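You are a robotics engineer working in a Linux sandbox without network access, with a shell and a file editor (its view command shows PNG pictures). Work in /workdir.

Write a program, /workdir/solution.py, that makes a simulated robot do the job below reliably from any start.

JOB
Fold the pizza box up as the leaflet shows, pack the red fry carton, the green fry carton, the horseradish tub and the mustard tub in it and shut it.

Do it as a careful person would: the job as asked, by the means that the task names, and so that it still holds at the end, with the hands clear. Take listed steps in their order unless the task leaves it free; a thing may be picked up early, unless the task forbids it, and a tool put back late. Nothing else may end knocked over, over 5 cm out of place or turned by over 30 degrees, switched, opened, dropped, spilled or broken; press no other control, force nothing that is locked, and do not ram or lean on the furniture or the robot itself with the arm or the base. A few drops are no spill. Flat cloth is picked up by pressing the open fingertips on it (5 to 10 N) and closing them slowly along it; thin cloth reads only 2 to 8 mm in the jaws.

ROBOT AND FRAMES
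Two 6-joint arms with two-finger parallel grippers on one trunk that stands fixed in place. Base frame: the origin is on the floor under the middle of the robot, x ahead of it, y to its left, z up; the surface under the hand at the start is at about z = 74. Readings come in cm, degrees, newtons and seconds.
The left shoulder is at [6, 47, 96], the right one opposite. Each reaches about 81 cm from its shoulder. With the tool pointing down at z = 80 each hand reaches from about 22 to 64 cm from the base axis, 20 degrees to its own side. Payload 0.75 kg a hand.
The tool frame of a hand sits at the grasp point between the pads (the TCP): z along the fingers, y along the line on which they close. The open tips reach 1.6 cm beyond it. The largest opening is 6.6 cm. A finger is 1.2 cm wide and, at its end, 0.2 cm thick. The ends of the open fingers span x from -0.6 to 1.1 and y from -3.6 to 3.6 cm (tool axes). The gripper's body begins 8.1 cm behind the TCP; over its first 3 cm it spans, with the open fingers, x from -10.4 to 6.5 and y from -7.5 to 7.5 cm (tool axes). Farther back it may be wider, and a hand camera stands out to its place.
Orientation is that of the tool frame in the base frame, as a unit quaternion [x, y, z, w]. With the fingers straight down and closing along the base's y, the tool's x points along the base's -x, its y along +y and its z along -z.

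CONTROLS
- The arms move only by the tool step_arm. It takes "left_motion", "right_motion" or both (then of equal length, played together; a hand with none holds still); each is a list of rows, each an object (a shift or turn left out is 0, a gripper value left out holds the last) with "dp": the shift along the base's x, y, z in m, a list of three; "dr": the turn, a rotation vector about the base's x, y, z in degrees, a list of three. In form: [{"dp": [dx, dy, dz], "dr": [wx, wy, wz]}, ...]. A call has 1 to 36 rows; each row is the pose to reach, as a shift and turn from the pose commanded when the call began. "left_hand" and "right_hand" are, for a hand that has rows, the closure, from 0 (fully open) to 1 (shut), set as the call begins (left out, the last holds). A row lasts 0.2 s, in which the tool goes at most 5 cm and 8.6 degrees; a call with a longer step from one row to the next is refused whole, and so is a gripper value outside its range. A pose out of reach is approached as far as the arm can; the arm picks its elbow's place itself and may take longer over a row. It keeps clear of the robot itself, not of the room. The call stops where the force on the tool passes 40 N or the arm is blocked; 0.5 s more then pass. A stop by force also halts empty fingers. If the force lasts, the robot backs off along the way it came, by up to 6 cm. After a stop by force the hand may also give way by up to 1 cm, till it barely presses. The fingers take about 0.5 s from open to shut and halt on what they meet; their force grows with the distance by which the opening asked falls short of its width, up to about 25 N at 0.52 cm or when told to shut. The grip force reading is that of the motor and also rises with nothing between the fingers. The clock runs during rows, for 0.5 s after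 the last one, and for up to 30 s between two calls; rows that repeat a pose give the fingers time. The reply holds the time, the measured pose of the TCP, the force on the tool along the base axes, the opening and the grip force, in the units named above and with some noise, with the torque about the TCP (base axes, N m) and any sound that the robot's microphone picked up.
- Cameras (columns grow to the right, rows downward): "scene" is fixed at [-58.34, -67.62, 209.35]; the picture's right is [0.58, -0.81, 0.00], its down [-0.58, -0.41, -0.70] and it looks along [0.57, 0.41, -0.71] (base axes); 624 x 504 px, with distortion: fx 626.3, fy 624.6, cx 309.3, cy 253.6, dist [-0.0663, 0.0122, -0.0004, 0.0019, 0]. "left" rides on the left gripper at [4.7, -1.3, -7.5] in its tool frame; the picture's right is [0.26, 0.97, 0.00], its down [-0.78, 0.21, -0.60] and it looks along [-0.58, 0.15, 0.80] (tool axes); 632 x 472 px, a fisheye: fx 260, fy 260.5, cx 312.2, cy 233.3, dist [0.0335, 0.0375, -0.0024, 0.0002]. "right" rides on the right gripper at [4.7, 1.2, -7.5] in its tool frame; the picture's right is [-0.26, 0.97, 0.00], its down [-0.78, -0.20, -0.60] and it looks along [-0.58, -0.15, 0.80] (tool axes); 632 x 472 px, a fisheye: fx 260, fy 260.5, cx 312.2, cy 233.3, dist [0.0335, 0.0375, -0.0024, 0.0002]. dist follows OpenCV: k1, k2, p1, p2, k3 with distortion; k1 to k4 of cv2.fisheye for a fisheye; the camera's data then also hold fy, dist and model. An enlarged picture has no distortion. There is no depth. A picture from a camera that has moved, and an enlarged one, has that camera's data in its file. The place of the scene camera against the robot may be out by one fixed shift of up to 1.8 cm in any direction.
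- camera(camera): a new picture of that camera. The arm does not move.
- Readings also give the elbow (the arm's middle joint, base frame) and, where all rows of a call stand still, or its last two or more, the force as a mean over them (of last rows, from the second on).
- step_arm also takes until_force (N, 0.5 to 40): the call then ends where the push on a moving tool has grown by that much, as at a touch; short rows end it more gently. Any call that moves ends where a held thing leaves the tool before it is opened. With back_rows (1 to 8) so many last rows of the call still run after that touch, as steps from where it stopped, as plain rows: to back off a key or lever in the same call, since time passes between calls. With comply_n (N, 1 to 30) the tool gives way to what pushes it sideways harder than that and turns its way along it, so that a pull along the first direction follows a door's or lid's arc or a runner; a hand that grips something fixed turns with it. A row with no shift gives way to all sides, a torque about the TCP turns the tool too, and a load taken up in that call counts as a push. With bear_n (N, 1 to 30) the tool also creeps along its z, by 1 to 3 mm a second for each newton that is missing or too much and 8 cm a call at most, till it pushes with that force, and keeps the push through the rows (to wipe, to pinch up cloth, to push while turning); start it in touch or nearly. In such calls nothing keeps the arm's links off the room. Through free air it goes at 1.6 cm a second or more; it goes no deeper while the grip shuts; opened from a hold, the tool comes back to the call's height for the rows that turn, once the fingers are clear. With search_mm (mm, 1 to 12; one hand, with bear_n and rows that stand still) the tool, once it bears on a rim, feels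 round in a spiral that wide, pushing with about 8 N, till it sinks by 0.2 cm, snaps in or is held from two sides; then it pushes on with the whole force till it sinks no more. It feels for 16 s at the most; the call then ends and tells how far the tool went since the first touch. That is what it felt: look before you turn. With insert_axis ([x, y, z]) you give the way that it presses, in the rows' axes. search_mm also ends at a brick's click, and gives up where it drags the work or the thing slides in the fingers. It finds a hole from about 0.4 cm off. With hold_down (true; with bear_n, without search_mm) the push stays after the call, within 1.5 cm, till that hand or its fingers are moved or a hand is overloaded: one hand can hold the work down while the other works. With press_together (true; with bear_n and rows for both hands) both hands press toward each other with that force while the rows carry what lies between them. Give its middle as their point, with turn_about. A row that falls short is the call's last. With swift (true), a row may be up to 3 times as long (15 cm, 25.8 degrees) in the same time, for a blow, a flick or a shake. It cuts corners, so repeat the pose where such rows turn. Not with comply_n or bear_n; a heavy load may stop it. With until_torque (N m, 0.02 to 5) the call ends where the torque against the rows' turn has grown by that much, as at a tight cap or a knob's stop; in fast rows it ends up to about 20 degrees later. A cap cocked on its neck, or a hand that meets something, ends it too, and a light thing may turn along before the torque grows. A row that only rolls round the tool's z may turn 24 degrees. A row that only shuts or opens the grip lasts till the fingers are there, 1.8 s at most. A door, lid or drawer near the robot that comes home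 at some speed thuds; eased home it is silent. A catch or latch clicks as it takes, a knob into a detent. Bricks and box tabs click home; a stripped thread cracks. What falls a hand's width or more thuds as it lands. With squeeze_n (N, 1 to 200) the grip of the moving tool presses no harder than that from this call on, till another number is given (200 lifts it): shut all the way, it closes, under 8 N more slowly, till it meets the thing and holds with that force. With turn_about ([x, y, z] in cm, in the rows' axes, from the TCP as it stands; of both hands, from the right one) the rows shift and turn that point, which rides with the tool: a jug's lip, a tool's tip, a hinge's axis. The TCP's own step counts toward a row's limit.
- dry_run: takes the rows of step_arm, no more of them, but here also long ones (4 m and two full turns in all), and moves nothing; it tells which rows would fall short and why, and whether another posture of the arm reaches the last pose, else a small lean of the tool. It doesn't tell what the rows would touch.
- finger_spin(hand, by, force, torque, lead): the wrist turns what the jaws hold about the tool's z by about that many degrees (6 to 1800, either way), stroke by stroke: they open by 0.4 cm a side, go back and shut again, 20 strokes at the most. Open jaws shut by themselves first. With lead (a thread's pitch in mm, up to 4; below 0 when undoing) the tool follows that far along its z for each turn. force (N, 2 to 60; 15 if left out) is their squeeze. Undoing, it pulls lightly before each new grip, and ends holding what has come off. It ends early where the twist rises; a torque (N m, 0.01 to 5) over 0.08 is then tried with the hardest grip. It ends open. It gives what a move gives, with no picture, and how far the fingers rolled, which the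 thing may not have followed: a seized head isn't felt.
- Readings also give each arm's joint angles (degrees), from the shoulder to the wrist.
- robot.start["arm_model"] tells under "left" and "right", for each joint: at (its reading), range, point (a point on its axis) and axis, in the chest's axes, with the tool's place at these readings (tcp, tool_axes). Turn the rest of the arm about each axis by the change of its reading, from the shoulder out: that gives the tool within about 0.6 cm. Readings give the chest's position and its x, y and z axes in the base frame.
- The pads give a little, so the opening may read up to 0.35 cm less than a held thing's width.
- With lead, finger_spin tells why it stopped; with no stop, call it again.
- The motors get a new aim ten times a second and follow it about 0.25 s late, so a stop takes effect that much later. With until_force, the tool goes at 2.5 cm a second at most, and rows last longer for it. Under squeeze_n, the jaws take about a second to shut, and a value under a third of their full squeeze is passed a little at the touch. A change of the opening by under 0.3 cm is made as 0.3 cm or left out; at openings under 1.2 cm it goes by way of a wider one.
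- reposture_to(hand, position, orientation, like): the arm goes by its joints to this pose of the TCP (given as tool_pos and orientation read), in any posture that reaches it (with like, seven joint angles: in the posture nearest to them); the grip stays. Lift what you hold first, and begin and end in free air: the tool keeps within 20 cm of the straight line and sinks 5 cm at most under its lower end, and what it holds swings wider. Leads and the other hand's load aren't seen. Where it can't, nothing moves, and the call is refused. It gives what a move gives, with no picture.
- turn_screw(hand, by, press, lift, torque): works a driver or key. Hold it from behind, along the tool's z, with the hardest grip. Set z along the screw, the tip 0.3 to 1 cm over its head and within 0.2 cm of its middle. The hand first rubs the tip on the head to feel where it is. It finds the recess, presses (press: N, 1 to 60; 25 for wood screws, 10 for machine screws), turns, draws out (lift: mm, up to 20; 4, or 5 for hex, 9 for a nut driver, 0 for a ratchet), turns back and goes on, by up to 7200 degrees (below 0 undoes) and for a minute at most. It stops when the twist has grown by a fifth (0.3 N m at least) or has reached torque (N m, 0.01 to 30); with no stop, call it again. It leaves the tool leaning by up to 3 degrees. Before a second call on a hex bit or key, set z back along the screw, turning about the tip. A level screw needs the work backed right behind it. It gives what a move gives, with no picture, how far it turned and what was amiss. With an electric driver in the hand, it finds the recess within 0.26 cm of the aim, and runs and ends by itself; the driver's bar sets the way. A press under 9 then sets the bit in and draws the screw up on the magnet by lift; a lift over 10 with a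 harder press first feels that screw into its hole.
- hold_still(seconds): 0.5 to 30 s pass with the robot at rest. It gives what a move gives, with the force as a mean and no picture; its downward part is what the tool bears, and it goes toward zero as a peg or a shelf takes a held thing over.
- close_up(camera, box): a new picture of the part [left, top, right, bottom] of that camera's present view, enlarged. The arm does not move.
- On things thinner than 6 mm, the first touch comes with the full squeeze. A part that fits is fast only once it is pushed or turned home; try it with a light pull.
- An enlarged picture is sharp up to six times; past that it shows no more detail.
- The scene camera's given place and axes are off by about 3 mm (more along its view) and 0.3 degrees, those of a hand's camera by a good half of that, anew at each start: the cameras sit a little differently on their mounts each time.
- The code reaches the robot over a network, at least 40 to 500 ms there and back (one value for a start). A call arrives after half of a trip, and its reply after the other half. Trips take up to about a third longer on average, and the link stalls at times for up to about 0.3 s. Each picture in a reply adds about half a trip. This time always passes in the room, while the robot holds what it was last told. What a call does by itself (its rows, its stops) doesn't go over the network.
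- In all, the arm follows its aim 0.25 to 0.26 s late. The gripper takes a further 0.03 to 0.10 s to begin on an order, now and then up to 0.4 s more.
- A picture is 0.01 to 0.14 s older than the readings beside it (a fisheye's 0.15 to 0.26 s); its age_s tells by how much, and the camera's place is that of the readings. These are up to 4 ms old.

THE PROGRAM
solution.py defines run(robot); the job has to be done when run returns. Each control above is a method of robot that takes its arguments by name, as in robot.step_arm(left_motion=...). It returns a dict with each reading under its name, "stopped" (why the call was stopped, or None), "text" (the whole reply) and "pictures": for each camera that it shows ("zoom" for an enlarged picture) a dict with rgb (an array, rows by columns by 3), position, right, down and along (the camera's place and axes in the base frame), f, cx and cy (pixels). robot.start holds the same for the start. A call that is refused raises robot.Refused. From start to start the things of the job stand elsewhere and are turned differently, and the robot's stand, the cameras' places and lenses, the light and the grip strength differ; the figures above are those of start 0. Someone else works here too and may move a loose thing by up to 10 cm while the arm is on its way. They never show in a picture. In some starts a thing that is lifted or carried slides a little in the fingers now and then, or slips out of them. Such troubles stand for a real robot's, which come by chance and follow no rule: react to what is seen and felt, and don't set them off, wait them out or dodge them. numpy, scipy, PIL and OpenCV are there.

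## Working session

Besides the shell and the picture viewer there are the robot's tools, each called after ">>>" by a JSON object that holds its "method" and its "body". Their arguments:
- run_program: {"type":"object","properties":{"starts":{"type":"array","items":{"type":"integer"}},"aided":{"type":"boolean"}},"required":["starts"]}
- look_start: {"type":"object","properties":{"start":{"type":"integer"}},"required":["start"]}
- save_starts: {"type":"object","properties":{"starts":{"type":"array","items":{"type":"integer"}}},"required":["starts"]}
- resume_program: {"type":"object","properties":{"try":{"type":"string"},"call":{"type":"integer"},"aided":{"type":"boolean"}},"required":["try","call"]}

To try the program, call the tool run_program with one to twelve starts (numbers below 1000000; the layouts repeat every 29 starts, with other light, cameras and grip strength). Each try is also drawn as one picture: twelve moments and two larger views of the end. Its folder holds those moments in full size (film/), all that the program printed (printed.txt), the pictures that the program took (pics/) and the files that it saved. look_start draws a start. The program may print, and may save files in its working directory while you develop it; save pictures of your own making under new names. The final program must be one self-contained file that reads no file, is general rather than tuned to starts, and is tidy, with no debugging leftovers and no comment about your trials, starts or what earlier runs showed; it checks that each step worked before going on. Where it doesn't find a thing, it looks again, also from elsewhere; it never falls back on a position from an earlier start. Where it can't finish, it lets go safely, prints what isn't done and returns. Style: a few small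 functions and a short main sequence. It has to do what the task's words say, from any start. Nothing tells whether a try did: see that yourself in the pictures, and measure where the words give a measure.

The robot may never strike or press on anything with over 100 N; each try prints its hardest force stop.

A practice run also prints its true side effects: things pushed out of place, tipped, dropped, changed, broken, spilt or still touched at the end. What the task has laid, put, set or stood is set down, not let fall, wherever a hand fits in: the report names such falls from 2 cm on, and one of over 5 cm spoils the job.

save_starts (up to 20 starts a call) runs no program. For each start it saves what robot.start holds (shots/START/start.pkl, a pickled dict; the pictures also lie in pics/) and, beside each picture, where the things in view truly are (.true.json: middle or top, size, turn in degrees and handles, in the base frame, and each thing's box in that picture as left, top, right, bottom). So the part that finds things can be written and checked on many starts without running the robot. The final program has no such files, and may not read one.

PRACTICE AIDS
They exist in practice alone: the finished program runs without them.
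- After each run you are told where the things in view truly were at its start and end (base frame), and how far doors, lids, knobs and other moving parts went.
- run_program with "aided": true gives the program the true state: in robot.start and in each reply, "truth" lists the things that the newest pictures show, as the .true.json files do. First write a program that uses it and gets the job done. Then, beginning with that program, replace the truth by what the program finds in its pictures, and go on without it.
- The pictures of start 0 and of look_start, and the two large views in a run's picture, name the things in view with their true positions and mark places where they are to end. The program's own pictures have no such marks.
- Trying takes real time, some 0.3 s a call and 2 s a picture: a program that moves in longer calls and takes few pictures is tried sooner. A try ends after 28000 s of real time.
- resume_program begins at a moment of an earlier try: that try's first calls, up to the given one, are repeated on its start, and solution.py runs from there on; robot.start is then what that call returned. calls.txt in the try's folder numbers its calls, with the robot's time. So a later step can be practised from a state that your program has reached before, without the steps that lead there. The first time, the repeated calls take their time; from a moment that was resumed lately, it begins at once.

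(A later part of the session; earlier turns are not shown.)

```bash
cd /workdir/s; cat e_move.py e_survey.py g_pack.py h_main.py i_run.py
```

```text
# ---------------------------------------------------------------- choosing postures and getting there

PLATFORM = np.array([(17.5, y, z) for y in range(-56, 57, 3) for z in (79, 83)] + [(8, 0, z) for z in range(84, 140, 3)], float)


def clutter(rig, skip=None):
    return np.concatenate([rig.fixed] + [carry(T, TOPS[name]) for name, T in rig.items.items() if name != skip])


def around(rig, skip=None):
    return np.r_[rig.box.points() if rig.box else np.zeros((0, 3)), clutter(rig, skip)]


def room(rig, arm, q, things, width=None, first=0, alone=False):
    """The least distance of the arm's spheres, from the given one on, to table, things and the other arm."""
    own = arm.spheres(q, width)
    part = own[first:]
    least = min((part[:, 2] - part[:, 3]).min() - TABLE, (cdist(part[:, :3], np.r_[things, PLATFORM]) - part[:, 3:]).min())
    if alone:
        return least
    other = rig.other(arm).spheres()
    return min(least, (cdist(own[:, :3], other[:, :3]) - own[:, 3:] - other[:, 3]).min() - 1)


def trial(arm, poses):
    """The joint readings at a row of poses, or None where the arm cannot follow it with ease."""
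    readings = [arm.solve(poses[0], margin=5)]
    for A, B in zip(poses, poses[1:]):
        q, d = readings[-1], gap(A, B)
        n = 1 + int(np.linalg.norm(d[3:]) / 9)
        for k in range(1, n + 1):
            if q is not None:
                last, q = q, arm.solve(nudge(A, d * k / n), q, 5)
                if q is not None and np.abs(q - last).max() > 45:
                    return None
        readings.append(q)
    return None if readings[-1] is None else np.array(readings)


def choose(rig, arms, options, poses, things, cost=lambda *option: 0, alone=False):
    """The arm and option whose poses are in reach, with room around the hand, and at the least cost."""
    found = []
    for arm, option in product(arms, options):
        readings = trial(arm, poses(*option))
        if readings is not None:
            stretch = max(0, 50 - readings[:, 2].min()) / 10 + max(0, 25 - np.abs(readings[:, 4]).min()) / 5 \
                + max(0, np.abs(readings[:, 5]).max() - 145) / 8
            found.append((cost(*option) + stretch + np.abs(readings[0] - arm.goal).max() / 200, arm, option, readings))
    best = None
    for price, arm, option, readings in sorted(found, key=lambda entry: entry[0]):
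        if best is None or price < best[0]:
            least = min(room(rig, arm, q, things, OPEN, FINGERS, alone) for q in readings)
            price += 3 * max(0, 2 - least)
            if least > 0 and (best is None or price < best[0]):
                best = price, arm, option
    if best is None:
        raise Failed('no posture reaches the work')
    return best[1:]


def joint_path(arm, stops):
    path = []
    for a, b in zip(stops, stops[1:]):
        marks = [arm.tool(a + (b - a) * share) for share in np.linspace(0, 1, 7)]
        steps = np.array([gap(A, B) for A, B in zip(marks, marks[1:])])
        n = int(np.ceil(6 * max(np.linalg.norm(steps[:, :3], axis=1).max() / 3.5, np.linalg.norm(steps[:, 3:], axis=1).max() / 7.2, 0.01)))
        path += [a + (b - a) * k / n for k in range(1, n + 1)]
    return path


def travel(rig, arm, T, grip=None):
    """Goes through free air to T, lifting or drawing in on the way as far as is needed."""
    if arm.adrift:
        rig.resume(arm)
    here, there = arm.tool(arm.goal), arm.solve(T)
    if there is None:
        raise Failed(f'the {arm.name} arm cannot reach {T[:3, 3].round()}')
    width, things = max(arm.width, grip or 0), around(rig)
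    wanted = min(2.5, room(rig, arm, arm.goal, things, width), room(rig, arm, there, things, width)) - 0.3
    best = None
    for up, over, inward in sorted(product((0, 4, 9, 16), (0, 4, 9, 16), (0, 10, 20)), key=sum):
        stops = [arm.solve(shifted(A, Z * lift + inward * unit((arm.shoulder - A[:3, 3]) * (1, 1, 0))), near)
                 for A, lift, near in ((here, up, arm.goal), (T, over, there))]
        if all(q is not None for q in stops):
            path = joint_path(arm, [arm.goal, *stops, there])
            least = min(room(rig, arm, q, things, width) for q in path)
            if best is None or least > best[0]:
                best = least, path
            if least > wanted:
                break
    if best is None or best[0] < min(0, wanted):
        raise Failed(f'the {arm.name} arm has no free way')
    if not rig.play({arm: [(q, np.zeros(3)) for q in best[1]]}, {arm: grip} if width == grip else {}):
        raise Failed(f'the {arm.name} arm was stopped on its way')
    if grip is not None and grip < width:
        rig.move(arm, [T], grip=grip)


def approach(rig, arm, hover, grip, look=None):
    """Goes to a pose over the work, looks at the work from there and corrects the pose."""
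    for _ in range(4):
        travel(rig, arm, hover(), grip)
        look() if look else observe(rig, eyes=[arm])
        if np.linalg.norm(gap(arm.tool(arm.goal), hover())[:3]) < 1:
            return rig.settle(arm, hover())
    raise Failed('the work does not stay in its place')


def lift_off(rig, *arms):
    rig.play({arm: arm.plan([shifted(arm.tool(), height * Z) for height in (0.3, 3)]) for arm in arms})


def park(rig, arm, ahead=27, aside=38):
    T = pose((ahead, -aside * arm.sign, TABLE + 22), np.diag([-1.0, 1, -1]))
    if np.linalg.norm(gap(arm.tool(arm.goal), T)) > 5:
        travel(rig, arm, T, OPEN)


def withdraw(rig):
    """Opens both hands, draws them back from what they touch and parks them."""
    rig.held = None
    for arm in rig.arms:
        T = arm.tool()
        for shift in (3 * Z - 5 * T[:3, 2], 3 * Z, -3 * T[:3, 2]):
            with suppress(Failed, rig.robot.Refused):
                rig.move(arm, [T, T, T, shifted(T, shift)], speed=1.5, grip=OPEN, squeeze_n=200)
                break
    for arm in 2 * rig.arms:
        with suppress(Failed, rig.robot.Refused):
            park(rig, arm)


# ---------------------------------------------------------------- finding everything

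LEAFLET = np.array([(x - 1.5, y, min(2.2 * x, 4.5 * (20 - x))) for x in np.arange(0, 20, 0.8) for y in range(-21, 22, 2)])


def find_blank(rig, views):
    """Searches for the flat blank either way round and keeps the one whose outline the views bear out."""
    image, outlines, found = plan_view(views, 'box', grid()), [np.array(panel[3]) for panel in PANELS.values()], []
    for first in (-90, 90):
        rig.box, rig.scene_error, rig.arms[0].error, rig.arms[1].error = (
            Box(search(image, grid(), outlines, range(first, first + 180, 6))[1]), np.zeros(6), np.zeros(15), np.zeros(15))
        share = fit(rig, views, (4, 3, 2, 1.2, 0.7, 0.4), (3, 3, 6), arms=1, scene=1).mean()
        found.append((share, rig.box, rig.scene_error, rig.arms[0].error, rig.arms[1].error))
    share, rig.box, rig.scene_error, rig.arms[0].error, rig.arms[1].error = max(found, key=lambda entry: entry[0])
    return share > 0.6


def calibrate(rig, views):
    """Looks at the blank from several postures, to learn how arms and cameras differ from their readings."""
    x, y = min(rig.box.place[0] - 6, 38), carry(rig.box.floor, 8 * Y)[1]
    for ahead, aside, up, tilt, yaw in ((0, 17, 12, 0, 65), (1, 15, 10, 30, 0), (3, 18, 11, 0, 100)):
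        for arm in rig.arms:
            axes = turn(arm.sign * np.array([tilt, 0, yaw])) @ np.diag([-1.0, 1, -1])
            travel(rig, arm, pose((x + ahead, y + 2 - arm.sign * aside, TABLE + up), axes))
            rig.wait(0.5)
            views.append(hand_view(rig, arm))
    views += overview(rig)
    views.append(close_view(rig, rig.box.points(), 3))
    return fit(rig, views, (2, 1.2, 0.7, 0.4, 0.3), (1, 1, 2), arms=1, scene=1)


def overview(rig, lookout=(27, 38)):
    """Views of the whole table, with the hands out of the way."""
    for arm in rig.arms:
        park(rig, arm, *lookout)
    halves = [close_view(rig, grid((52, 25 * s), (25, 25), 10).reshape(-1, 3), 12) for s in SIGNS]
    return halves + [hand_view(rig, arm) for arm in rig.arms]


def find(rig, name, views, *area):
    """Notes where a thing is, if the views show it in the given area."""
    kind, was = KINDS[name], rig.items.get(name, np.eye(4))
    score, (x, y, yaw) = spot(views, name, grid(*area, height=kind.height))
    if score > kind.score:
        yaw0 = np.degrees(np.arctan2(was[1, 0], was[0, 0]))
        inside = np.abs(carry(inv(rig.box.floor), (x, y, TABLE))[:2]).max() < 9
        rig.items[name] = standing(x, y, yaw0 + ((yaw - yaw0 + 90) % 180 - 90) * (kind is CARTON), CARD * inside)
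    say('find', name, round(score, 2), np.array([x, y, yaw]))
    return score > kind.score


def find_anywhere(rig, name):
    for lookout in ((27, 38), (40, 45), (38, 18)):
        if find(rig, name, overview(rig, lookout)):
            return
    raise Failed(f'the {name} is not to be seen')


def locate(rig, name, arm):
    """Looks for a thing from the hand that is over it, and further afield if it is not there."""
    views, middle = [hand_view(rig, arm)], rig.items[name][:2, 3]
    if not find(rig, name, views, middle, (10, 10), 0.2):
        views.append(close_view(rig, rig.items[name][None, :3, 3], 20))
        if not find(rig, name, views, middle, (20, 20), 0.4):
            find_anywhere(rig, name)


def chart(rig, views):
    """Notes the table's near edge, and all else that stands about as points to keep clear of."""
    points = grid(step=1)
    table, pale = (plan_view(views, name, points) for name in ('table', 'pale'))
    blank, things = (cKDTree(known[:, :2]).query(points[..., :2])[0] for known in (rig.box.points(), clutter(rig)))
    unknown = (blank > 1.5) & (things > 3.5)
    rows = np.array([row[35:-15][clear[35:-15]].mean() for row, clear in zip(table[:30], unknown)])
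    rig.edge = points[np.argmax(rows[4:] + rows[3:-1] - rows[1:-3] - rows[:-4]) + 2, 0, 0] - 0.5
    taken = (cv2.blur(table, (3, 3)) < -0.5) & unknown & (points[..., 0] > rig.edge + 2)
    foot = np.array(both([(1.5, -21), (1.5, 21)]))
    leaflet = carry(standing(*search(pale, points, [foot], range(-24, 25, 2), (points[..., 0] > 50) & (np.abs(points[..., 1]) < 30))[1]), LEAFLET)
    rig.fixed = np.r_[leaflet, points[taken & (cv2.blur(pale, (3, 3)) < 0.3)][::2] + 3 * Z]
    rig.barred = np.r_[leaflet, points[taken | (points[..., 0] < rig.edge + 1)]][:, :2]


def survey(rig):
    views = [View(rig, rig.scene)] + [View(rig, rig.robot.start['pictures'][arm.name], arm) for arm in rig.arms]
    for _ in range(3):
        if find_blank(rig, views):
            shares = calibrate(rig, views)
            say('shares', shares, [a.error for a in rig.arms], rig.scene_error, rig.box.place)
            if np.median(shares) > 0.6:
                break
        views = overview(rig)
    else:
        raise Failed('the flat box is not to be seen')
    for arm in rig.arms:
        arm.learnt = arm.error
    for name in KINDS:
        if not find(rig, name, views):
            find_anywhere(rig, name)
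    chart(rig, views)


# ---------------------------------------------------------------- moving the things

REACH = 57


def reach(arm, T):
    return np.linalg.norm((T[:3, 3] - arm.shoulder)[:2])


def nearer(rig, T):
    return min(rig.arms, key=lambda arm: reach(arm, T))


def gripping(T, spin, lean, flip):
    return T @ leaning(0.45 * Z, spin, lean, flip)


def carrying(rig, arm, name, A, B):
    """The lowest way from the grip A to over the grip B that keeps the load and the hand clear of everything."""
    things, load = around(rig, name), carry(inv(A) @ rig.items[name], np.r_[TOPS[name], TOPS[name] * (1, 1, 0)])
    tree = cKDTree(things)
    for height, bulge, share in product(np.arange(3, 24, 2.5), (0, 5, -5, 9), (0.5, 0.2, 0.8)):
        up, over = shifted(A, height * Z), shifted(B, height * Z)
        stops = [shifted(A, 3 * Z), up, nudge(up, gap(up, over) * (0.5, 0.5, 0.5, share, share, share) + (bulge, 0, 0, 0, 0, 0)), over]
        way = [nudge(P, gap(P, Q) * k / 7) for P, Q in zip(stops, stops[1:]) for k in range(8)]
        if all(tree.query(carry(T, load))[0].min() > (0.5 if k < 10 else 1.8) for k, T in enumerate(way)):
            readings = [arm.solve(T) for T in way]
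            if all(q is not None and room(rig, arm, q, things) > 0 for q in readings[7:]):
                return stops
    raise Failed(f'there is no free way for the {name}')


def slipped(rig, arm, name, grasp):
    """How far a thing has slid sideways in the fingers from the given frame in the tool."""
    middle = carry(arm.tool() @ grasp, KINDS[name].height * Z)
    score, place = spot([hand_view(rig, arm)], name, grid(middle[:2], (9, 9), 0.15, middle[2] - TABLE))
    slip, across = np.r_[place[:2] - middle[:2], 0], unit(np.cross(arm.tool()[:3, 1], Z))
    say('slipped', name, round(score, 2), slip, slip @ across)
    return across * (slip @ across) * (score > KINDS[name].score and 0.25 < abs(slip @ across) < 2.5)


def transfer(rig, name, goal):
    """Carries a thing to the frame goal and sets it down; tells whether it arrived in the fingers."""
    kind, arm, things = KINDS[name], nearer(rig, rig.items[name]), around(rig, name)

    def ends(spin, end, lean, flip):
        return gripping(rig.items[name], spin, lean, flip), gripping(goal, end, lean, flip)

    def poses(*option):
        A, B = ends(*option)
        return [A, shifted(A, 8 * Z), shifted(B, 8 * Z), B]

    def cost(spin, end, lean, flip):
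        tips = carry(ends(spin, end, lean, flip)[0], [(0.3, 3.8, 1), (0.3, -3.8, 1)])
        return lean / 15 + 2 * max(0, 2 - cdist(tips, things).min())

    _, option = choose(rig, [arm], list(product(kind.turns, (0, 180), (0, 10, 20, 30), SIGNS)), poses, things, cost)
    approach(rig, arm, lambda: shifted(ends(*option)[0], 5 * Z), OPEN, lambda: locate(rig, name, arm))
    start, end = ends(*option)
    way = carrying(rig, arm, name, start, end)
    say('transfer', name, option, way[2][:3, 3])
    rig.move(arm, [shifted(start, 2.5 * Z), start], speed=1.2, rest=1)
    rig.move(arm, [start], grip=0, squeeze_n=10, rest=6)
    tell(rig, 'gripped', arm.width)
    if abs(arm.width - kind.width + 0.2) < 0.5:
        rig.move(arm, way, speed=2, spin=5, rest=1)
        tell(rig, 'over', arm.width)
    arrived = abs(arm.width - kind.width + 0.2) < 0.5
    if arrived:
        rig.settle(arm, way[-1])
        if np.linalg.norm(goal[:3, 3] - rig.box.floor[:3, 3]) < 9:
            observe(rig, eyes=[arm])
        end = shifted(end, -slipped(rig, arm, name, inv(start) @ rig.items[name]))
        rig.settle(arm, shifted(end, (way[-1][2, 3] - end[2, 3]) * Z))
        rig.move(arm, [shifted(end, 1.5 * Z), (end, -Z)], speed=1.2, rest=2)
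        rig.items[name] = goal
    T = arm.tool(arm.goal)
    rig.move(arm, [T, T, T, T, shifted(T, 7 * Z)], grip=kind.width + 0.8, squeeze_n=200, speed=1.5)
    locate(rig, name, arm)
    tell(rig, 'set down', arrived)
    return arrived


def stations(rig):
    """Where the box is to stand for folding and for packing; it keeps the way round that it lies."""
    way, ahead = -np.sign(rig.box.floor[1, 1]), max(36, rig.edge + 7.5)
    return (max(39.5, rig.edge + 9), 10 * way, 90 + 90 * way), (ahead, 0.8 + (2.6 - (ahead - 36) / 3) * way, 90 + 90 * way)


def work_area(rig):
    """Points on the table that the blank on its way to be folded and the fingers at its ends will take up."""
    flat, station = Box((0, 0, 0)).points() - TABLE * Z, standing(*stations(rig)[0])
    swept = [carry(nudge(rig.box.floor, gap(rig.box.floor, station) * share), flat) for share in np.linspace(0, 1, 7)]
    return np.concatenate([*swept, carry(station, np.r_[filled(both([(3, -25), (3, -20)])), filled(both([(3, 36), (3, 41.5)]))])])[:, :2]


def open_lid(rig):
    """The points on the table that the lid will overhang once the box stands ready for packing."""
    lid = Box(stations(rig)[1], {'back': 34, 'flap': 63, ('wing', 1): 95, ('wing', -1): 95}).points()
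    return lid[lid[:, 2] > TABLE + 7, :2]


def covered(rig, name):
    """Whether the open lid will be in the way of taking a thing."""
    T, lid = rig.items[name], open_lid(rig)
    return cdist(T[None, :2, 3], lid).min() < 7.8 or cdist(carry(T, TOPS[name])[:, :2], lid).min() < 1.2


def free_spot(rig, name, area, sliding):
    """The best place for a thing: near to where it is, clear of the area and all else, and easy to take it from."""
    T = rig.items[name]
    arm, taken = nearer(rig, T), cKDTree(np.r_[area, clutter(rig, name)[:, :2], rig.barred, open_lid(rig)])
    shifts = np.array(list(product(range(-30, 31), repeat=2)))
    places = T[:2, 3] + shifts
    distance = np.linalg.norm(places - arm.shoulder[:2], axis=1)
    ease = np.min([cdist(places, open_lid(rig)).min(1) - 8, REACH - 0.5 - distance, distance - 21, places[:, 0] - rig.edge, taken.query(places)[0] - 2.5], 0)
    shifts, ease, found = shifts[ease > 0], ease[ease > 0], []
    for yaw in (0,) if sliding or KINDS[name] is TUB else range(-90, 90, 10):
        turned = pose(T[:3, 3], turn(Z * yaw) @ T[:3, :3])
        clear = taken.query(carry(turned, TOPS[name])[:, :2] + shifts[:, None])[0].min(1) - 0.75
        price = np.linalg.norm(shifts, axis=1) / 12 + abs(yaw) / 200 - np.minimum(ease, 2.5) / 2 - np.minimum(clear, 2) + 9 * (clear < 0)
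        found.append((price.min(), shifted(turned, (*shifts[price.argmin()], 0))))
    return min(found, key=lambda entry: entry[0])[1]


def make_room(rig, name, area):
    """Carries a thing to a free spot, or slides it there in stages if it is too far off to be taken."""
    arm = nearer(rig, rig.items[name])
    spots = [x * X + KINDS[name].height * Z for x in ((0, 3, -3) if KINDS[name] is CARTON else (0,))]
    if reach(arm, rig.items[name]) < REACH:
        say('room', name, rig.items[name][:2, 3], free_spot(rig, name, area, False)[:2, 3])
        transfer(rig, name, free_spot(rig, name, area, False))
    for _ in range(5):
        if reach(arm, rig.items[name]) < REACH:
            return
        step = gap(rig.items[name], free_spot(rig, name, area, True))
        goal = nudge(rig.items[name], step * min(1, (7 if reach(arm, rig.items[name]) > 69 else 12) / np.linalg.norm(step)))
        say('room', name, rig.items[name][:2, 3], goal[:2, 3])
        if slide(rig, {arm: spots}, lambda: rig.items[name], goal, 2.5, 3, lambda: locate(rig, name, arm)):
            rig.items[name] = goal
            locate(rig, name, arm)


def clear_away(rig, name):
    """Sees to it that a thing is not in the way of the folding, nor under the open lid."""
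    def clear():
        return cdist(carry(rig.items[name], TOPS[name])[:, :2], area).min() > 0.7 and not covered(rig, name)

    area = work_area(rig)
    if not clear():
        park(rig, rig.other(nearer(rig, rig.items[name])))
        make_room(rig, name, area)
    return clear()


def shove(rig, name, to):
    """Pushes a carton along the box's floor till its middle is at y = to."""
    start = carry(inv(rig.box.floor), rig.items[name][:3, 3])

    def at(lean, flip, y, height=1.0):
        return rig.box.floor @ leaning(np.array([start[0], y - 3.3, height]), 270, lean, flip)

    arm = rig.front
    park(rig, rig.other(arm))
    _, option = choose(rig, [arm], list(product((10, 15, 5, 20), SIGNS)), lambda *o: [at(*o, start[1] - 1, 7), at(*o, start[1] - 1), at(*o, to)],
                       around(rig), lambda lean, flip: abs(lean - 10) / 10)
    say('shove', option)
    approach(rig, arm, lambda: at(*option, start[1] - 1, 5), OPEN)
    rig.move(arm, [at(*option, start[1] - 1), at(*option, to)], speed=0.8, rest=2)
    rig.move(arm, [at(*option, to - 0.7), at(*option, to - 0.7, 7)], speed=1.5)
    rig.items[name] = shifted(rig.items[name], along_axes(rig.box.floor, Y * (to - start[1])))
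    observe(rig, eyes=[arm])
    locate(rig, name, arm)
    tell(rig, 'shoved')


BERTHS = {  # name: (x, y, yaw) where it is set down in the box, and the y at which it is to end
    'red fry carton': (0, 3.5, 0, 6.3), 'green fry carton': (0, -0.9, 0, 0.9),
    'horseradish tub': (-3.7, -4.9, 90, -4.9), 'mustard tub': (3.7, -4.9, 90, -4.9)}


def pack(rig, name):
    """Sets a thing in the box and pushes it home."""
    x, y, yaw, home = BERTHS[name]

    def off():
        T = inv(rig.box.floor) @ rig.items[name]
        return np.r_[T[:2, 3] - (x, home), T[1, 0] * (KINDS[name] is CARTON)]

    if KINDS[name] is TUB or np.any(np.abs(off()) > (2.2, 4, 0.4)):
        inside = rig.items[name][2, 3] > TABLE
        if not inside and (covered(rig, name) or reach(nearer(rig, rig.items[name]), rig.items[name]) > REACH):
            rig.station = stations(rig)[0 if covered(rig, name) else 1]
            drag(rig)
            park(rig, rig.other(nearer(rig, rig.items[name])))
            make_room(rig, name, np.r_[rig.box.points(), Box(stations(rig)[1], rig.box.angles).points()][:, :2])
        rig.station = stations(rig)[1]
        drag(rig)
        park(rig, rig.other(nearer(rig, rig.items[name])))
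        transfer(rig, name, rig.box.floor @ pose((x, y, CARD), turn(Z * yaw)))
    if KINDS[name] is CARTON and np.all(np.abs(off()) < (2.2, 4, 0.4)) and off()[1] < -0.5:
        shove(rig, name, home)
    return np.all(np.abs(off()) < (2.2, 0.9, 0.15))


# ---------------------------------------------------------------- the job

def ensure(rig, step, *arguments):
    """Does a step until it is seen or felt to have worked."""
    trouble = 'it did not come right'
    for _ in range(4):
        try:
            done = step(rig, *arguments)
            tell(rig, 'DONE' if done else 'NOT DONE', step.__name__, arguments[-1])
            if done:
                return
        except (Failed, rig.robot.Refused) as error:
            trouble = error
            tell(rig, 'TROUBLE', repr(error)[:150], traced(error))
            withdraw(rig)
            observe(rig, eyes=rig.arms)
    raise Failed(trouble)


def steps(rig):
    """The leaflet's folds in their order, the packing and the shutting."""
    front, back = rig.front, rig.other(rig.front)
    return [*[(clear_away, name) for name in KINDS],
            *[(raise_side, front, ('side', s)) for s in (-front.sign, front.sign)],
            *[(fold_ear, front, ('front ear', s)) for s in (-front.sign, front.sign)],
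            (raise_front, front, 'front'), (roll_front, front, 'inner'),
            *[(push_ear, back, ('back ear', s)) for s in (back.sign, -back.sign)],
            (raise_lid, back, 'back'),
            *[(fold_wing, back, ('wing', s)) for s in (back.sign, -back.sign)],
            (fold_flap, back, 'flap'),
            *[(pack, name) for name in KINDS],
            (shut, back, 'lid')]


def run(robot):
    rig, left = Rig(robot), None
    try:
        survey(rig)
        rig.front, rig.station = nearer(rig, rig.box.floor @ pose(-40 * Y)), stations(rig)[0]
        left = steps(rig)
        while left:
            ensure(rig, *left[0])
            left.pop(0)
    except (Failed, robot.Refused) as error:
        print(f'Stopped: {error}. Not done:', ', '.join(f'{step[0].__name__} {step[-1]}' for step in left) if left else 'the whole job')
    withdraw(rig)
```

```bash
cd /workdir/s; cat f_fold.py
```

```text
# ---------------------------------------------------------------- holding and sliding

def release(rig):
    if rig.held:
        lift_off(rig, rig.held[0])
        rig.held = None


def hold(rig, arm, spot, away, press, coming=({},), bearings=range(0, 360, 15)):
    """Presses the box down at a spot, the hand as far towards away (box axes) as can be and clear of the coming folds."""
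    def at(bearing, lean, flip, height=0.0):
        return rig.box.floor @ leaning(np.add(spot, height * Z), bearing, lean, flip)

    def cost(bearing, lean, flip):
        return lean / 15 - (carry(inv(rig.box.floor) @ at(bearing, lean, flip), PALM[:, :3]) @ away - PALM[:, 3]).min() / 2

    if rig.held and rig.held[:2] == (arm, spot) and arm.push.any():
        return
    release(rig)
    drag(rig, 1.8)
    things = np.concatenate([clutter(rig)] + [rig.box.bent(angles).points() for angles in coming])
    _, option = choose(rig, [arm], list(product(bearings, (15, 25, 35, 45, 55), SIGNS)), lambda *o: [at(*o), at(*o, 7)], things, cost, alone=True)
    say('hold', option)
    if room(rig, arm, arm.solve(at(*option, 2.1)), things, OPEN, FINGERS) < 0.5:
        park(rig, rig.other(arm))
    approach(rig, arm, lambda: at(*option, 2.1), OPEN)
    rig.move(arm, [at(*option, 0.5), (at(*option), -Z * press)], speed=1)
    rig.held = arm, spot, away, press, coming, bearings


def steady(rig):
    """A stop of either arm takes the push off the holding hand; this puts it back."""
    if rig.held:
        hold(rig, *rig.held)


def slide(rig, spots, where, goal, width, press, look=None):
    """Slides a thing over the table to the frame goal, each of the given arms pressing on one of its spots."""
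    def at(spot, bearing, lean, flip, share=0.0, height=0.0):
        return nudge(where(), gap(where(), goal) * share) @ leaning(spot + height * Z, bearing, lean, flip)

    def way(option):
        pull = at(*option, 1)[:3, 3] - at(*option)[:3, 3]
        pull = 0.4 * press * pull / max(1, np.linalg.norm(pull)) - press * Z
        return [at(*option, 0, 1.3), at(*option, 0, 0.5)] + [(at(*option), -press * Z * k / 3) for k in (1, 2, 3)] + [
            (at(*option, share), pull) for share in np.linspace(0, 1, count)]

    chosen, first = {}, where()
    for arm in spots:
        options = product(spots[arm], range(0, 360, 15), (0, 15, 30) if width == OPEN else (20, 30, 38, 45, 50), SIGNS)
        _, chosen[arm] = choose(rig, [arm], list(options), lambda *o: [at(*o, 0, 3), at(*o), at(*o, 1), at(*o, 1, 3)], around(rig),
                                lambda spot, bearing, lean, flip: lean / 10 + np.linalg.norm(spot - spots[arm][0]) / 8, alone=True)
        say('slide', arm.name, chosen[arm])
        approach(rig, arm, lambda: at(*chosen[arm], 0, 2.1), width, look)
        if np.linalg.norm(gap(first, where())[:3]) > 1.5:
            return False
    count = 3 + int(max(np.linalg.norm(gap(at(*option), at(*option, 1))[:3]) for option in chosen.values()))
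    rig.play({arm: arm.plan(way(option), 9, 20) for arm, option in chosen.items()}, rest=2)
    lift_off(rig, *chosen)
    return True


def drag(rig, slack=1.2):
    """Brings the box to its station; while the lid lies flat, a second hand on it turns the box as well."""
    flat, front = max(rig.box.angles['side', s] for s in SIGNS) < 10, rig.front
    spots = {front: [y * Y + 0.4 * Z for y in ((-4, 2, -12, -18) if flat else (0, 4, -3, -5))
                     if cdist(carry(rig.box.floor, [y * Y]), clutter(rig)).min() > 4]}
    if rig.box.angles['back'] < 10:
        spots[rig.other(front)] = [y * Y + 0.4 * Z for y in (27, 30, 22)]
    for _ in range(5):
        goal = standing(*rig.station[:2], rig.station[2] if len(spots) > 1 else rig.box.place[2])
        off = gap(rig.box.floor, goal)
        if not spots[front] or np.linalg.norm(off[:3]) < slack and abs(off[5]) < 3 * slack:
            return
        release(rig)
        park(rig, rig.other(front))
        if slide(rig, spots, lambda: rig.box.floor, goal, OPEN, 8):
            rig.box = Box(rig.box.place + 0.85 * off[[0, 1, 5]], rig.box.angles)
            observe(rig, eyes=list(spots))
            tell(rig, 'dragged')
        slack = 1.2
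    raise Failed('the box does not slide')


# ---------------------------------------------------------------- folding

def prying(H, inset, flip, tilt, level, width=OPEN, height=CARD / 2):
    return astride(H, np.array([-inset, 0, height]), level, -width / 2, flip, tilt)


def pry(rig, arm, name, length, lifted, inset, along, flip, tilt):
    """Lifts a flat panel: one fingertip bears on the card behind its crease, the other takes the edge, and the hand rocks back."""
    for level in (88, 88, 87.3, 88.7) * 2:
        def at(*more):
            return prying(rig.box.crease(name, along), inset, flip, tilt, *more)

        def rocking(rise, width, press):
            return at(level + rise, width), along_axes(rig.box.crease(name), (-3, 0, -press))

        approach(rig, arm, lambda: at(level, OPEN, 1.5), OPEN)
        held = rig.move(arm, [at(level, OPEN, 0.5), (at(level), -19 * Z)], speed=1)
        held = held and rig.move(arm, [rocking(0, length + inset - 0.15, 19)], grip=length - 1.2, squeeze_n=11, rest=6)
        tell(rig, 'taken', arm.width)
        for rises in ((1, 2, 4, 6, 8, 10, 12, 15, 18, 21), range(24, 43, 3)):
            press = 18 if rises[0] == 1 or np.linalg.norm(arm.force) < 27 else 11
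            held = held and rig.move(arm, [rocking(rise, arm.width, press) for rise in rises]) and arm.width > length - 1.0
        if held:
            rig.move(arm, [rocking(rise, arm.width, 7) for rise in (38, 33, 28)])
            rig.move(arm, [at(level + 24, OPEN, 0.6), at(level, OPEN, 0.7), at(level, OPEN, 3)], grip=OPEN, squeeze_n=200)
        else:
            rig.move(arm, [shifted(arm.tool(), 3 * Z)], grip=OPEN, squeeze_n=200)
        observe(rig, lifted if held else {}, [arm], sure=True)
        steady(rig)
        tell(rig, 'pried', held)
        if held:
            return
    raise Failed('a panel would not come off the table')


def raise_side(rig, arm, name):
    """Pries a side wall off the table and pushes it so far over that it springs back to upright."""
    inset, s = 6 - WALL, name[1]
    hold(rig, rig.other(arm), (-2.2 * s, 5.5, 0.4), Y, 15, [{('side', 1): 90, ('side', -1): 90}])

    def at(along, flip, tilt, tip):
        return astride(rig.box.crease(name, along), tip, np.interp(tip[2], (0, 3), (88.5, 90)), OPEN / 2, flip, tilt)

    def poses(along, flip, tilt):
        return [prying(rig.box.crease(name, along), inset, flip, tilt, level) for level in (130, 88.5)] + [at(along, flip, tilt, arc(WALL, a)) for a in (90, 150)]

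    def pushing(angle):
        tip = arc(WALL, angle) - (0.06, 0, 1.3 - angle / 200) if angle < 90 else arc(WALL - 0.8, angle) + arc(CARD / 2, angle - 90)
        across = np.interp(angle, (20, 90, 130), (2, 4, 6))
        inward = 1 + across * np.tan(np.radians(60 - angle)) if angle < 60 else 0
        return at(*option, tip), along_axes(rig.box.crease(name), arc(across, angle + 90) - arc(inward, angle))

    _, option = choose(rig, [arm], list(product((-3 * s, -5 * s, -7 * s), SIGNS, range(-25, 26, 5))), poses, around(rig),
                       lambda along, flip, tilt: abs(tilt) / 5 + abs(along) / 2)
    say('panel', name, option)
    if rig.box.angles[name] < 12:
        pry(rig, arm, name, WALL, {name: 22}, inset, *option)
    travel(rig, arm, at(*option, np.array([WALL + 0.4, 0, 2.8])), OPEN)
    rig.settle(arm, at(*option, np.array([WALL + 0.4, 0, 2.8])))
    rig.move(arm, [at(*option, np.array([WALL + 0.3, 0, 0.4]))], speed=1)
    if rig.move(arm, [pushing(angle) for angle in np.linspace(19, 150, 20)], speed=1, rest=1):
        rig.insist(arm, -Z)
        tell(rig, 'top', arm.force.round(), arm.push)
        rig.wait(15)
    rig.move(arm, [at(*option, arc(WALL - 0.7, angle)) for angle in np.linspace(130, 75, 5)] + [at(*option, np.array([1.5, 0, 7]))], speed=1.5)
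    if observe(rig, {name: 88}, [arm]).angles[name] < 65:
        return False
    observe(rig, {(ear, s): -20 for ear in ('front ear', 'back ear')}, [arm], sure=True)
    return True


def fold_ear(rig, arm, name):
    """Takes a front ear from above and turns it so far that it springs back square to its wall."""
    hold(rig, rig.other(arm), (0, 5.5, 0.4), Y, 15)
    side = PANELS[name][0]
    end = np.sign(rig.box.bent({side: 90}).crease(name)[2, 1])

    def at(flip, angle, box=None):
        H = (box or rig.box.bent({side: 90})).crease(name, 3.2 * end)
        return slanting(H, arc(3.4, angle), angle, 0, end, flip)

    def over():
        return pose(at(flip, rig.box.angles[name], rig.box)[:3, 3], at(flip, 20)[:3, :3])

    _, (flip,) = choose(rig, [arm], [(1,), (-1,)], lambda flip: [at(flip, a) for a in (20, 60, 100, 157)], around(rig))
    approach(rig, arm, lambda: shifted(over(), 3 * Z), 4.5)
    rig.move(arm, [over(), at(flip, 20)], speed=1.5)
    rig.move(arm, [at(flip, 20)], grip=0, squeeze_n=10, rest=5)
    rig.move(arm, [at(flip, a) for a in np.linspace(20, 157, 24)[1:]], spin=6.5, rest=6)
    rig.wait(5)
    pinched = arm.width > 0.1
    tell(rig, 'ear top', arm.width)
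    rig.move(arm, [at(flip, a) for a in np.linspace(157, 90, 12)[1:]], spin=6.5)
    rig.move(arm, [shifted(at(flip, 90), up * Z) for up in (0, 0, 0, 4)], grip=2.5, squeeze_n=200)
    return observe(rig, {name: 89 if pinched else 20}, [arm], pinched).angles[name] > 65


def rolled(front, fold, radius=3.5):
    """A point on the inner wall's outer face and the way to push it, in the front crease's frame, for a fold of up to 180 over the wall's top."""
    box = Box((0, 0, 0), {'front': front, 'top': min(fold, 90), 'inner': max(0, fold - 90)})
    tip = arc(radius, box.angles['inner']) + arc(CARD / 2, box.angles['inner'] - 90)
    return carry(inv(box.crease('front')) @ box.crease('inner'), tip), arc(1, front + fold + 90)


def raise_front(rig, arm, name):
    """Pries the front's end off the table, gets under it and pushes the wall up and its top over."""
    hold(rig, rig.other(arm), (0, 5.5, 0.4), Y, 15)
    way = [(np.array([11.9, 0, 3]), 0 * Z, 85), (np.array([11.6, 0, 0.6]), 0 * Z, 65), (np.array([9.9, 0, 0.6]), 0 * Z, 58)]
    way += [(*rolled(front, 22, np.interp(front, (20, 70), (3.5, 2))), max(58, front)) for front in np.linspace(20, 90, 8)]
    way += [(*rolled(90, fold, 2), 90) for fold in np.linspace(22, 95, 6)[1:]]

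    def poses(flip, tilt):
        return [astride(rig.box.crease(name), tip, elevation, OPEN / 2, flip, tilt) for tip, _, elevation in way]

    _, option = choose(rig, [arm], list(product(SIGNS, range(-20, 21, 10))), lambda *o: poses(*o)[::2], around(rig), lambda flip, tilt: abs(tilt) / 10)
    say('sweep', option)
    if rig.box.frames['inner'][2, 2] > np.cos(np.radians(12)):
        pry(rig, arm, 'top', 5.89, {'inner': 14}, 0.2, 0, *option)
    first, *path = poses(*option)
    travel(rig, arm, first, OPEN)
    rig.settle(arm, first)
    pushes = [along_axes(rig.box.crease(name), (2 if k < 10 else 8) * push) for k, (_, push, _) in enumerate(way[1:])]
    rig.move(arm, list(zip(path, pushes)), speed=1.2, rest=6)
    tell(rig, 'sweep', arm.force.round())
    rig.move(arm, path[:9:-1] + [shifted(path[10], 3 * Z)], speed=1.5)
    return observe(rig, {name: 47, 'top': 39, 'inner': 16}, [arm]).angles[name] > 30


def roll_front(rig, arm, name):
    """Folds the inner wall down between the fingers, squeezes the double wall and draws it down till the tabs click."""
    hold(rig, rig.other(arm), (0, 5.5, 0.4), Y, 15)

    def at(flip, tip, width, push=0):
        return astride(rig.box.crease('front'), np.array(tip, float), 90, -width / 2, flip), -push * Z

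    _, (flip,) = choose(rig, [arm], [(1,), (-1,)], lambda flip: [at(flip, tip, OPEN)[0] for tip in ((5, 0, 8), (-4, 0, 6), (-4, 0, 1))], clutter(rig))
    approach(rig, arm, lambda: at(flip, rolled(50, 50)[0] + 3 * X, OPEN)[0], OPEN)
    rig.move(arm, [at(flip, rolled(angle, angle)[0], OPEN, 3 * (angle > 70)) for angle in np.linspace(50, 90, 6)], speed=1.5)
    rig.move(arm, [at(flip, rolled(90, 90)[0], 4.4, 3)], grip=4.4, speed=0.5)
    rig.move(arm, [at(flip, (-3.9, 0, 3), 4.4, 5)], speed=0.7)
    rig.move(arm, [at(flip, (-1.6, 0, 0.6), 2, 8), at(flip, (-0.8, 0, 0.8), 1, 3)], speed=0.6, grip=0, squeeze_n=14, rest=2)
    tell(rig, 'closed', arm.width, arm.force.round())
    rig.clicks = 0
    for squeeze in (9, 13, 17):
        for push in (0, -5, 5, -5, 0):
            rig.move(arm, [at(flip, (-arm.width, 0, 1), arm.width + 0.15, push)], grip=0, squeeze_n=200, rest=2)
            tell(rig, 'squeezed', arm.width, arm.force.round())
            if arm.width < 0.95:
                break
        for push in range(16, 45, 7):
            if not rig.clicks and arm.force[2] < 28 and arm.tool()[2, 3] > TABLE + 2:
                rig.move(arm, [at(flip, (-0.85, 0, 0.5), 1, push)], grip=0, squeeze_n=squeeze, rest=1)
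                tell(rig, 'pushed', push, arm.width, arm.force.round())
        rig.move(arm, [at(flip, (-0.85, 0, 0.5), 1)])
        if rig.clicks:
            break
        rig.move(arm, [at(flip, (-1.2, 0, 1.2), 1.7)], grip=1.7, squeeze_n=200, rest=1)
    T = at(flip, (-0.85, 0, 0.8), 1)[0]
    rig.move(arm, [T, T, T, shifted(T, 6 * Z)], grip=4 if rig.clicks else OPEN, squeeze_n=200)
    if rig.clicks:
        locked = {'front': 89.5, 'top': 81.5, 'inner': 98, **{(part, s): 90 for part in ('side', 'front ear') for s in SIGNS}}
        rig.box = rig.box.bent(locked)
    observe(rig, {} if rig.clicks else {'front': 60, 'top': 55, 'inner': 55}, [arm])
    return rig.clicks > 0


def push_ear(rig, arm, name):
    """Pushes a back ear round with the shut fingers, far enough that it stays square to its wall."""
    hold(rig, rig.other(arm), (0, -1, 0.4), -Y, 15)
    start = rig.box.angles[name] - 22

    def at(bearing, lean, flip, angle):
        H = rig.box.crease(name, 4.3 * np.sign(rig.box.crease(name)[2, 1]))
        T, normal = leaning(carry(H, arc(4, angle)), bearing, lean, flip), along_axes(H, arc(1, angle + 90))
        thickness = CARD / 2 + np.abs(normal @ T[:3, :3]) @ (0.6, 0.35, 0.7)
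        return shifted(T, 0.8 * T[:3, 2] - thickness * normal), 2 * normal * (angle > start)

    _, option = choose(rig, [arm], list(product(range(0, 360, 30), (0, 10, 20, 30, 40, 50), SIGNS)), lambda *o: [at(*o, a)[0] for a in (start, 60, 157)],
                       around(rig), lambda bearing, lean, flip: lean / 12)
    say('ear', option)
    approach(rig, arm, lambda: shifted(at(*option, start)[0], 2.5 * Z), 0)
    rig.move(arm, [at(*option, a) for a in np.linspace(start, 157, 16)], speed=1.2, rest=20)
    tell(rig, 'ear top')
    rig.move(arm, [at(*option, a)[0] for a in (135, 112, 90, 70)] + [shifted(at(*option, 70)[0], 3 * Z)], speed=1.5)
    return observe(rig, {name: 96}, [arm]).angles[name] > 65


def raise_lid(rig, arm, name):
    """Pries the flap off the table, gets under the lid and pushes the back wall up."""
    hold(rig, rig.other(arm), (0, -1, 0.4), -Y, 15)
    way = [(np.array([28.9, 0, 3]), 85), (np.array([28.6, 0, 0.5]), 65), (np.array([26.0, 0, 0.5]), 50)]
    way += [(arc(25.7, angle), 50) for angle in (*np.linspace(5, 104, 12), 90, 75, 60)] + [(arc(30, 52), 50)]

    def poses(flip, tilt):
        return [astride(rig.box.crease(name), tip, elevation, OPEN / 2, flip, tilt) for tip, elevation in way]

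    if rig.box.frames['flap'][2, 2] > np.cos(np.radians(12)):
        _, option = choose(rig, [arm], list(product((0, -3, 3), SIGNS, range(-20, 21, 10))),
                           lambda along, *o: [prying(rig.box.crease('flap', along), 1.3, *o, level) for level in (130, 88.5)],
                           around(rig), lambda along, flip, tilt: abs(along) / 2 + abs(tilt) / 10)
        say('lid pry', option)
        pry(rig, arm, 'flap', 4.51, {'flap': 23}, 1.3, *option)
    _, option = choose(rig, [arm], list(product(SIGNS, range(-40, 41, 10))), lambda *o: poses(*o)[::2], clutter(rig), lambda flip, tilt: abs(tilt) / 10)
    say('lid sweep', option)
    first, *path = poses(*option)
    travel(rig, arm, first, OPEN)
    rig.settle(arm, first)
    rig.move(arm, path[:14], speed=1.5)
    rig.wait(10)
    rig.move(arm, path[14:])
    return observe(rig, {name: 34}, [arm]).frames['lid'][2, 2] < np.cos(np.radians(20))


def bend(rig, arm, name, alongs, end, tilts, top):
    """Takes a panel that stands free by its faces and rolls it round its crease; tells whether it stayed in the jaws."""
    start = rig.box.angles[name]

    def at(flip, tilt, along, angle, out=0.0):
        return slanting(rig.box.crease(name), arc(3 - tilt / 150, angle, along), angle, tilt, end, flip, 0, out)

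    _, option = choose(rig, [arm], list(product(SIGNS, tilts, alongs)), lambda *o: [at(*o, start, 4)] + [at(*o, a) for a in np.linspace(start, top, 4)],
                       clutter(rig), lambda flip, tilt, along: abs(tilt - tilts[0]) / 10 + abs(along - alongs[0]) / 3)
    say('bend', name, option)
    approach(rig, arm, lambda: at(*option, start, 4), OPEN)
    rig.move(arm, [at(*option, start)], speed=1.5)
    rig.move(arm, [at(*option, start)], grip=0, squeeze_n=200, rest=2)
    tell(rig, 'pinched', arm.width)
    rig.move(arm, [at(*option, a) for a in np.linspace(start, top, 20)[1:]], spin=7, rest=15)
    tell(rig, 'rolled', arm.width, arm.force.round())
    pinched = arm.width > 0.1
    rig.move(arm, [at(*option, a) for a in np.linspace(top, 75, 8)[1:]], spin=7)
    rig.move(arm, [at(*option, 75, out) for out in (0, 0, 0, 4.5)], grip=2.5)
    return pinched


def crimp(rig, arm, name):
    """Bites a bent wing flat against the lid, so that it stays square when it is let go; tells whether both were in the jaws."""
    def at(flip, tilt, angle, width, inset, lift=2.0, out=0.0):
        return slanting(rig.box.crease(name, 5.3 * name[1]), np.array([-inset, 0, lift]), angle, -tilt, name[1], flip, width / 2, out)

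    _, option = choose(rig, [arm], list(product(SIGNS, (35, 25, 15, 5, 0))),
                       lambda *o: [at(*o, 135, 5.4, 1.3, -2, 6), at(*o, 135, 5.4, 1.4, -0.5), at(*o, 157, 3.7, 3.3, -0.5)],
                       np.r_[clutter(rig), carry(rig.box.frames['flap'], SHEETS['flap'])])
    say('crimp', name, option)
    approach(rig, arm, lambda: at(*option, 135, 5.4, 1.3, -2, 6), 5.4)
    rig.move(arm, [at(*option, 135, 5.4, 1.3, -2), at(*option, 135, 5.4, 1.4)], speed=1.5)
    for angle, width, inset in ((145, 4.6, 2.3), (155, 3.8, 3.4)):
        rig.move(arm, [at(*option, angle, width, inset)], grip=width, speed=0.6, rest=1)
        tell(rig, 'biting')
    rig.move(arm, [at(*option, 167, 1, 3.4)], grip=0, speed=0.4, rest=15)
    tell(rig, 'shut', arm.width, arm.force.round())
    bitten = 0.4 < arm.width < 1.3
    rig.move(arm, [at(*option, 155, OPEN, 2.3, -0.8, out) for out in (0, 0, 6)], grip=OPEN, speed=1.5)
    return bitten


def fold_wing(rig, arm, name):
    hold(rig, rig.other(arm), (0, 5, 0.4), -0.3 * Y, 20)
    if rig.box.angles[name] < 55:
        felt = bend(rig, arm, name, (4.6 * name[1],), name[1], (20, 10, 30, 0), 128)
        observe(rig, {name: 70 if felt else 30, 'flap': 0}, [arm], felt)
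        steady(rig)
        tell(rig, 'bent')
    if rig.box.angles[name] < 55:
        return False
    felt = crimp(rig, arm, name)
    return observe(rig, {name: 98 if felt else 72}, [arm], sure=True).angles[name] > 85 and felt


def fold_flap(rig, arm, name):
    """The flap is left springy: pressing on the front wall, it is what keeps the box shut."""
    hold(rig, rig.other(arm), (0, -1, 0.4), -Y, 15)
    felt = bend(rig, arm, name, (0, -2 * arm.sign, -4 * arm.sign), -arm.sign, (70, 80, 75, 65, 60, 90), 116)
    return observe(rig, {name: 64 if felt else 20}, [arm], felt).angles[name] > 50


def lower_lid(rig, arm):
    """Pushes the lid over with one finger while the other comes to back the box; gives the poses that go on to shut it."""
    rest = rig.box.angles['back'], min(5, rig.box.angles['lid'])

    def pushing(back, lid, radius, off=0.3, width=OPEN):
        tip = arc(5.31, back) + arc(radius, back + lid) + arc(off, back + lid - 90)
        return tip, max(25, np.degrees(np.arcsin(np.clip(-tip[0] / OPEN, 0, 1)))), -width / 2

    def poses(flip, tilt):
        return [astride(rig.box.crease('back'), *stop, flip, tilt) for stop in way]

    way = [pushing(*rest, 20, 5, 0), pushing(*rest, 16.5, 2.5, 0)]
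    way += [pushing(back, rest[1], 16.5, 0.8, 0) for back in np.linspace(rest[0], 84, 6)] + [pushing(90, 3, 12), pushing(90, 12, 5.9)]
    way += [pushing(90, lid, 5.9) for lid in (25, 35, 45, 55, 72, 83, 89, 94)]
    _, option = choose(rig, [arm], list(product(SIGNS, range(-40, 41, 10))), poses, clutter(rig), lambda flip, tilt: abs(tilt) / 10)
    say('shut', option)
    fresh = rest[0] < 70
    approach(rig, arm, lambda: poses(*option)[0] if fresh else shifted(poses(*option)[8], along_axes(rig.box.floor, 2 * Y)), 0 if fresh else OPEN)
    path = poses(*option)
    if fresh:
        rig.move(arm, path[1:8], speed=1.2)
    rig.move(arm, path[8:-3], speed=1.2, grip=OPEN, rest=1)
    return path[-3:]


def shut(rig, arm, name):
    """Lowers the lid with one hand while the other tucks the flap in behind the front wall."""
    helper = rig.other(arm)
    hold(rig, helper, (0, -9.75, 5.6), 0 * Y, 10, [{'back': 90, name: angle, 'flap': 99} for angle in (45, 60, 75, 90)], [270])
    lower, deeper, home = lower_lid(rig, arm)
    rig.held = None
    rig.move(helper, [shifted(helper.tool(), along_axes(rig.box.floor, shift)) for shift in ((0, 0, 0.6), (0, -6, 2))])
    box = observe(rig, {'back': 90, name: 67}, [helper], sure=True)
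    tell(rig, 'let go')
    hinge = np.array([-19.3, 0, 5.31])
    touch = carry(inv(box.crease('front')) @ box.crease('flap'), arc(3.7, box.angles['flap']))
    slope = np.degrees(np.arctan2(*(touch - hinge)[::-2])) - 0.5
    stops = [touch + (2, 0, 0.7), touch + (0.5, 0, 0.2)]
    stops += [hinge + arc(*polar) for polar in ((17, slope), (17, 4), (17.1, 1.2), (17.9, 2.2), (20, 4), (25, 9))]

    def tucking(flip, tilt):
        return [astride(box.crease('front'), tip, 25, 0, flip, tilt) for tip in stops]

    _, option = choose(rig, [helper], list(product(SIGNS, range(-40, 41, 10))), tucking, clutter(rig), lambda flip, tilt: abs(tilt) / 10)
    say('tuck', option)
    first, *tuck = tucking(*option)
    travel(rig, helper, first, 0)
    rig.settle(helper, first)
    rig.move(helper, tuck[:2], speed=0.5, rest=2)
    rig.play({helper: helper.plan(tuck[2:4], 0.5), arm: arm.plan([lower], 0.15)}, rest=2)
    rig.play({helper: helper.plan(tuck[4:5], 0.2), arm: arm.plan([(deeper, -3 * Z)], 0.2)}, rest=2)
    rig.move(helper, tuck[5:], speed=1)
    rig.move(arm, [(home, -8 * Z)], speed=0.4, rest=25)
    rig.move(arm, [shifted(home, along_axes(box.floor, shift)) for shift in ((0, 0.3, 0.5), (0, 8, 16))])
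    park(rig, arm)
    rig.box = rig.box.bent({'back': 88, 'flap': 86})
    box = observe(rig, {name: 92}, [helper])
    return box.angles['back'] + box.angles[name] > 176
```

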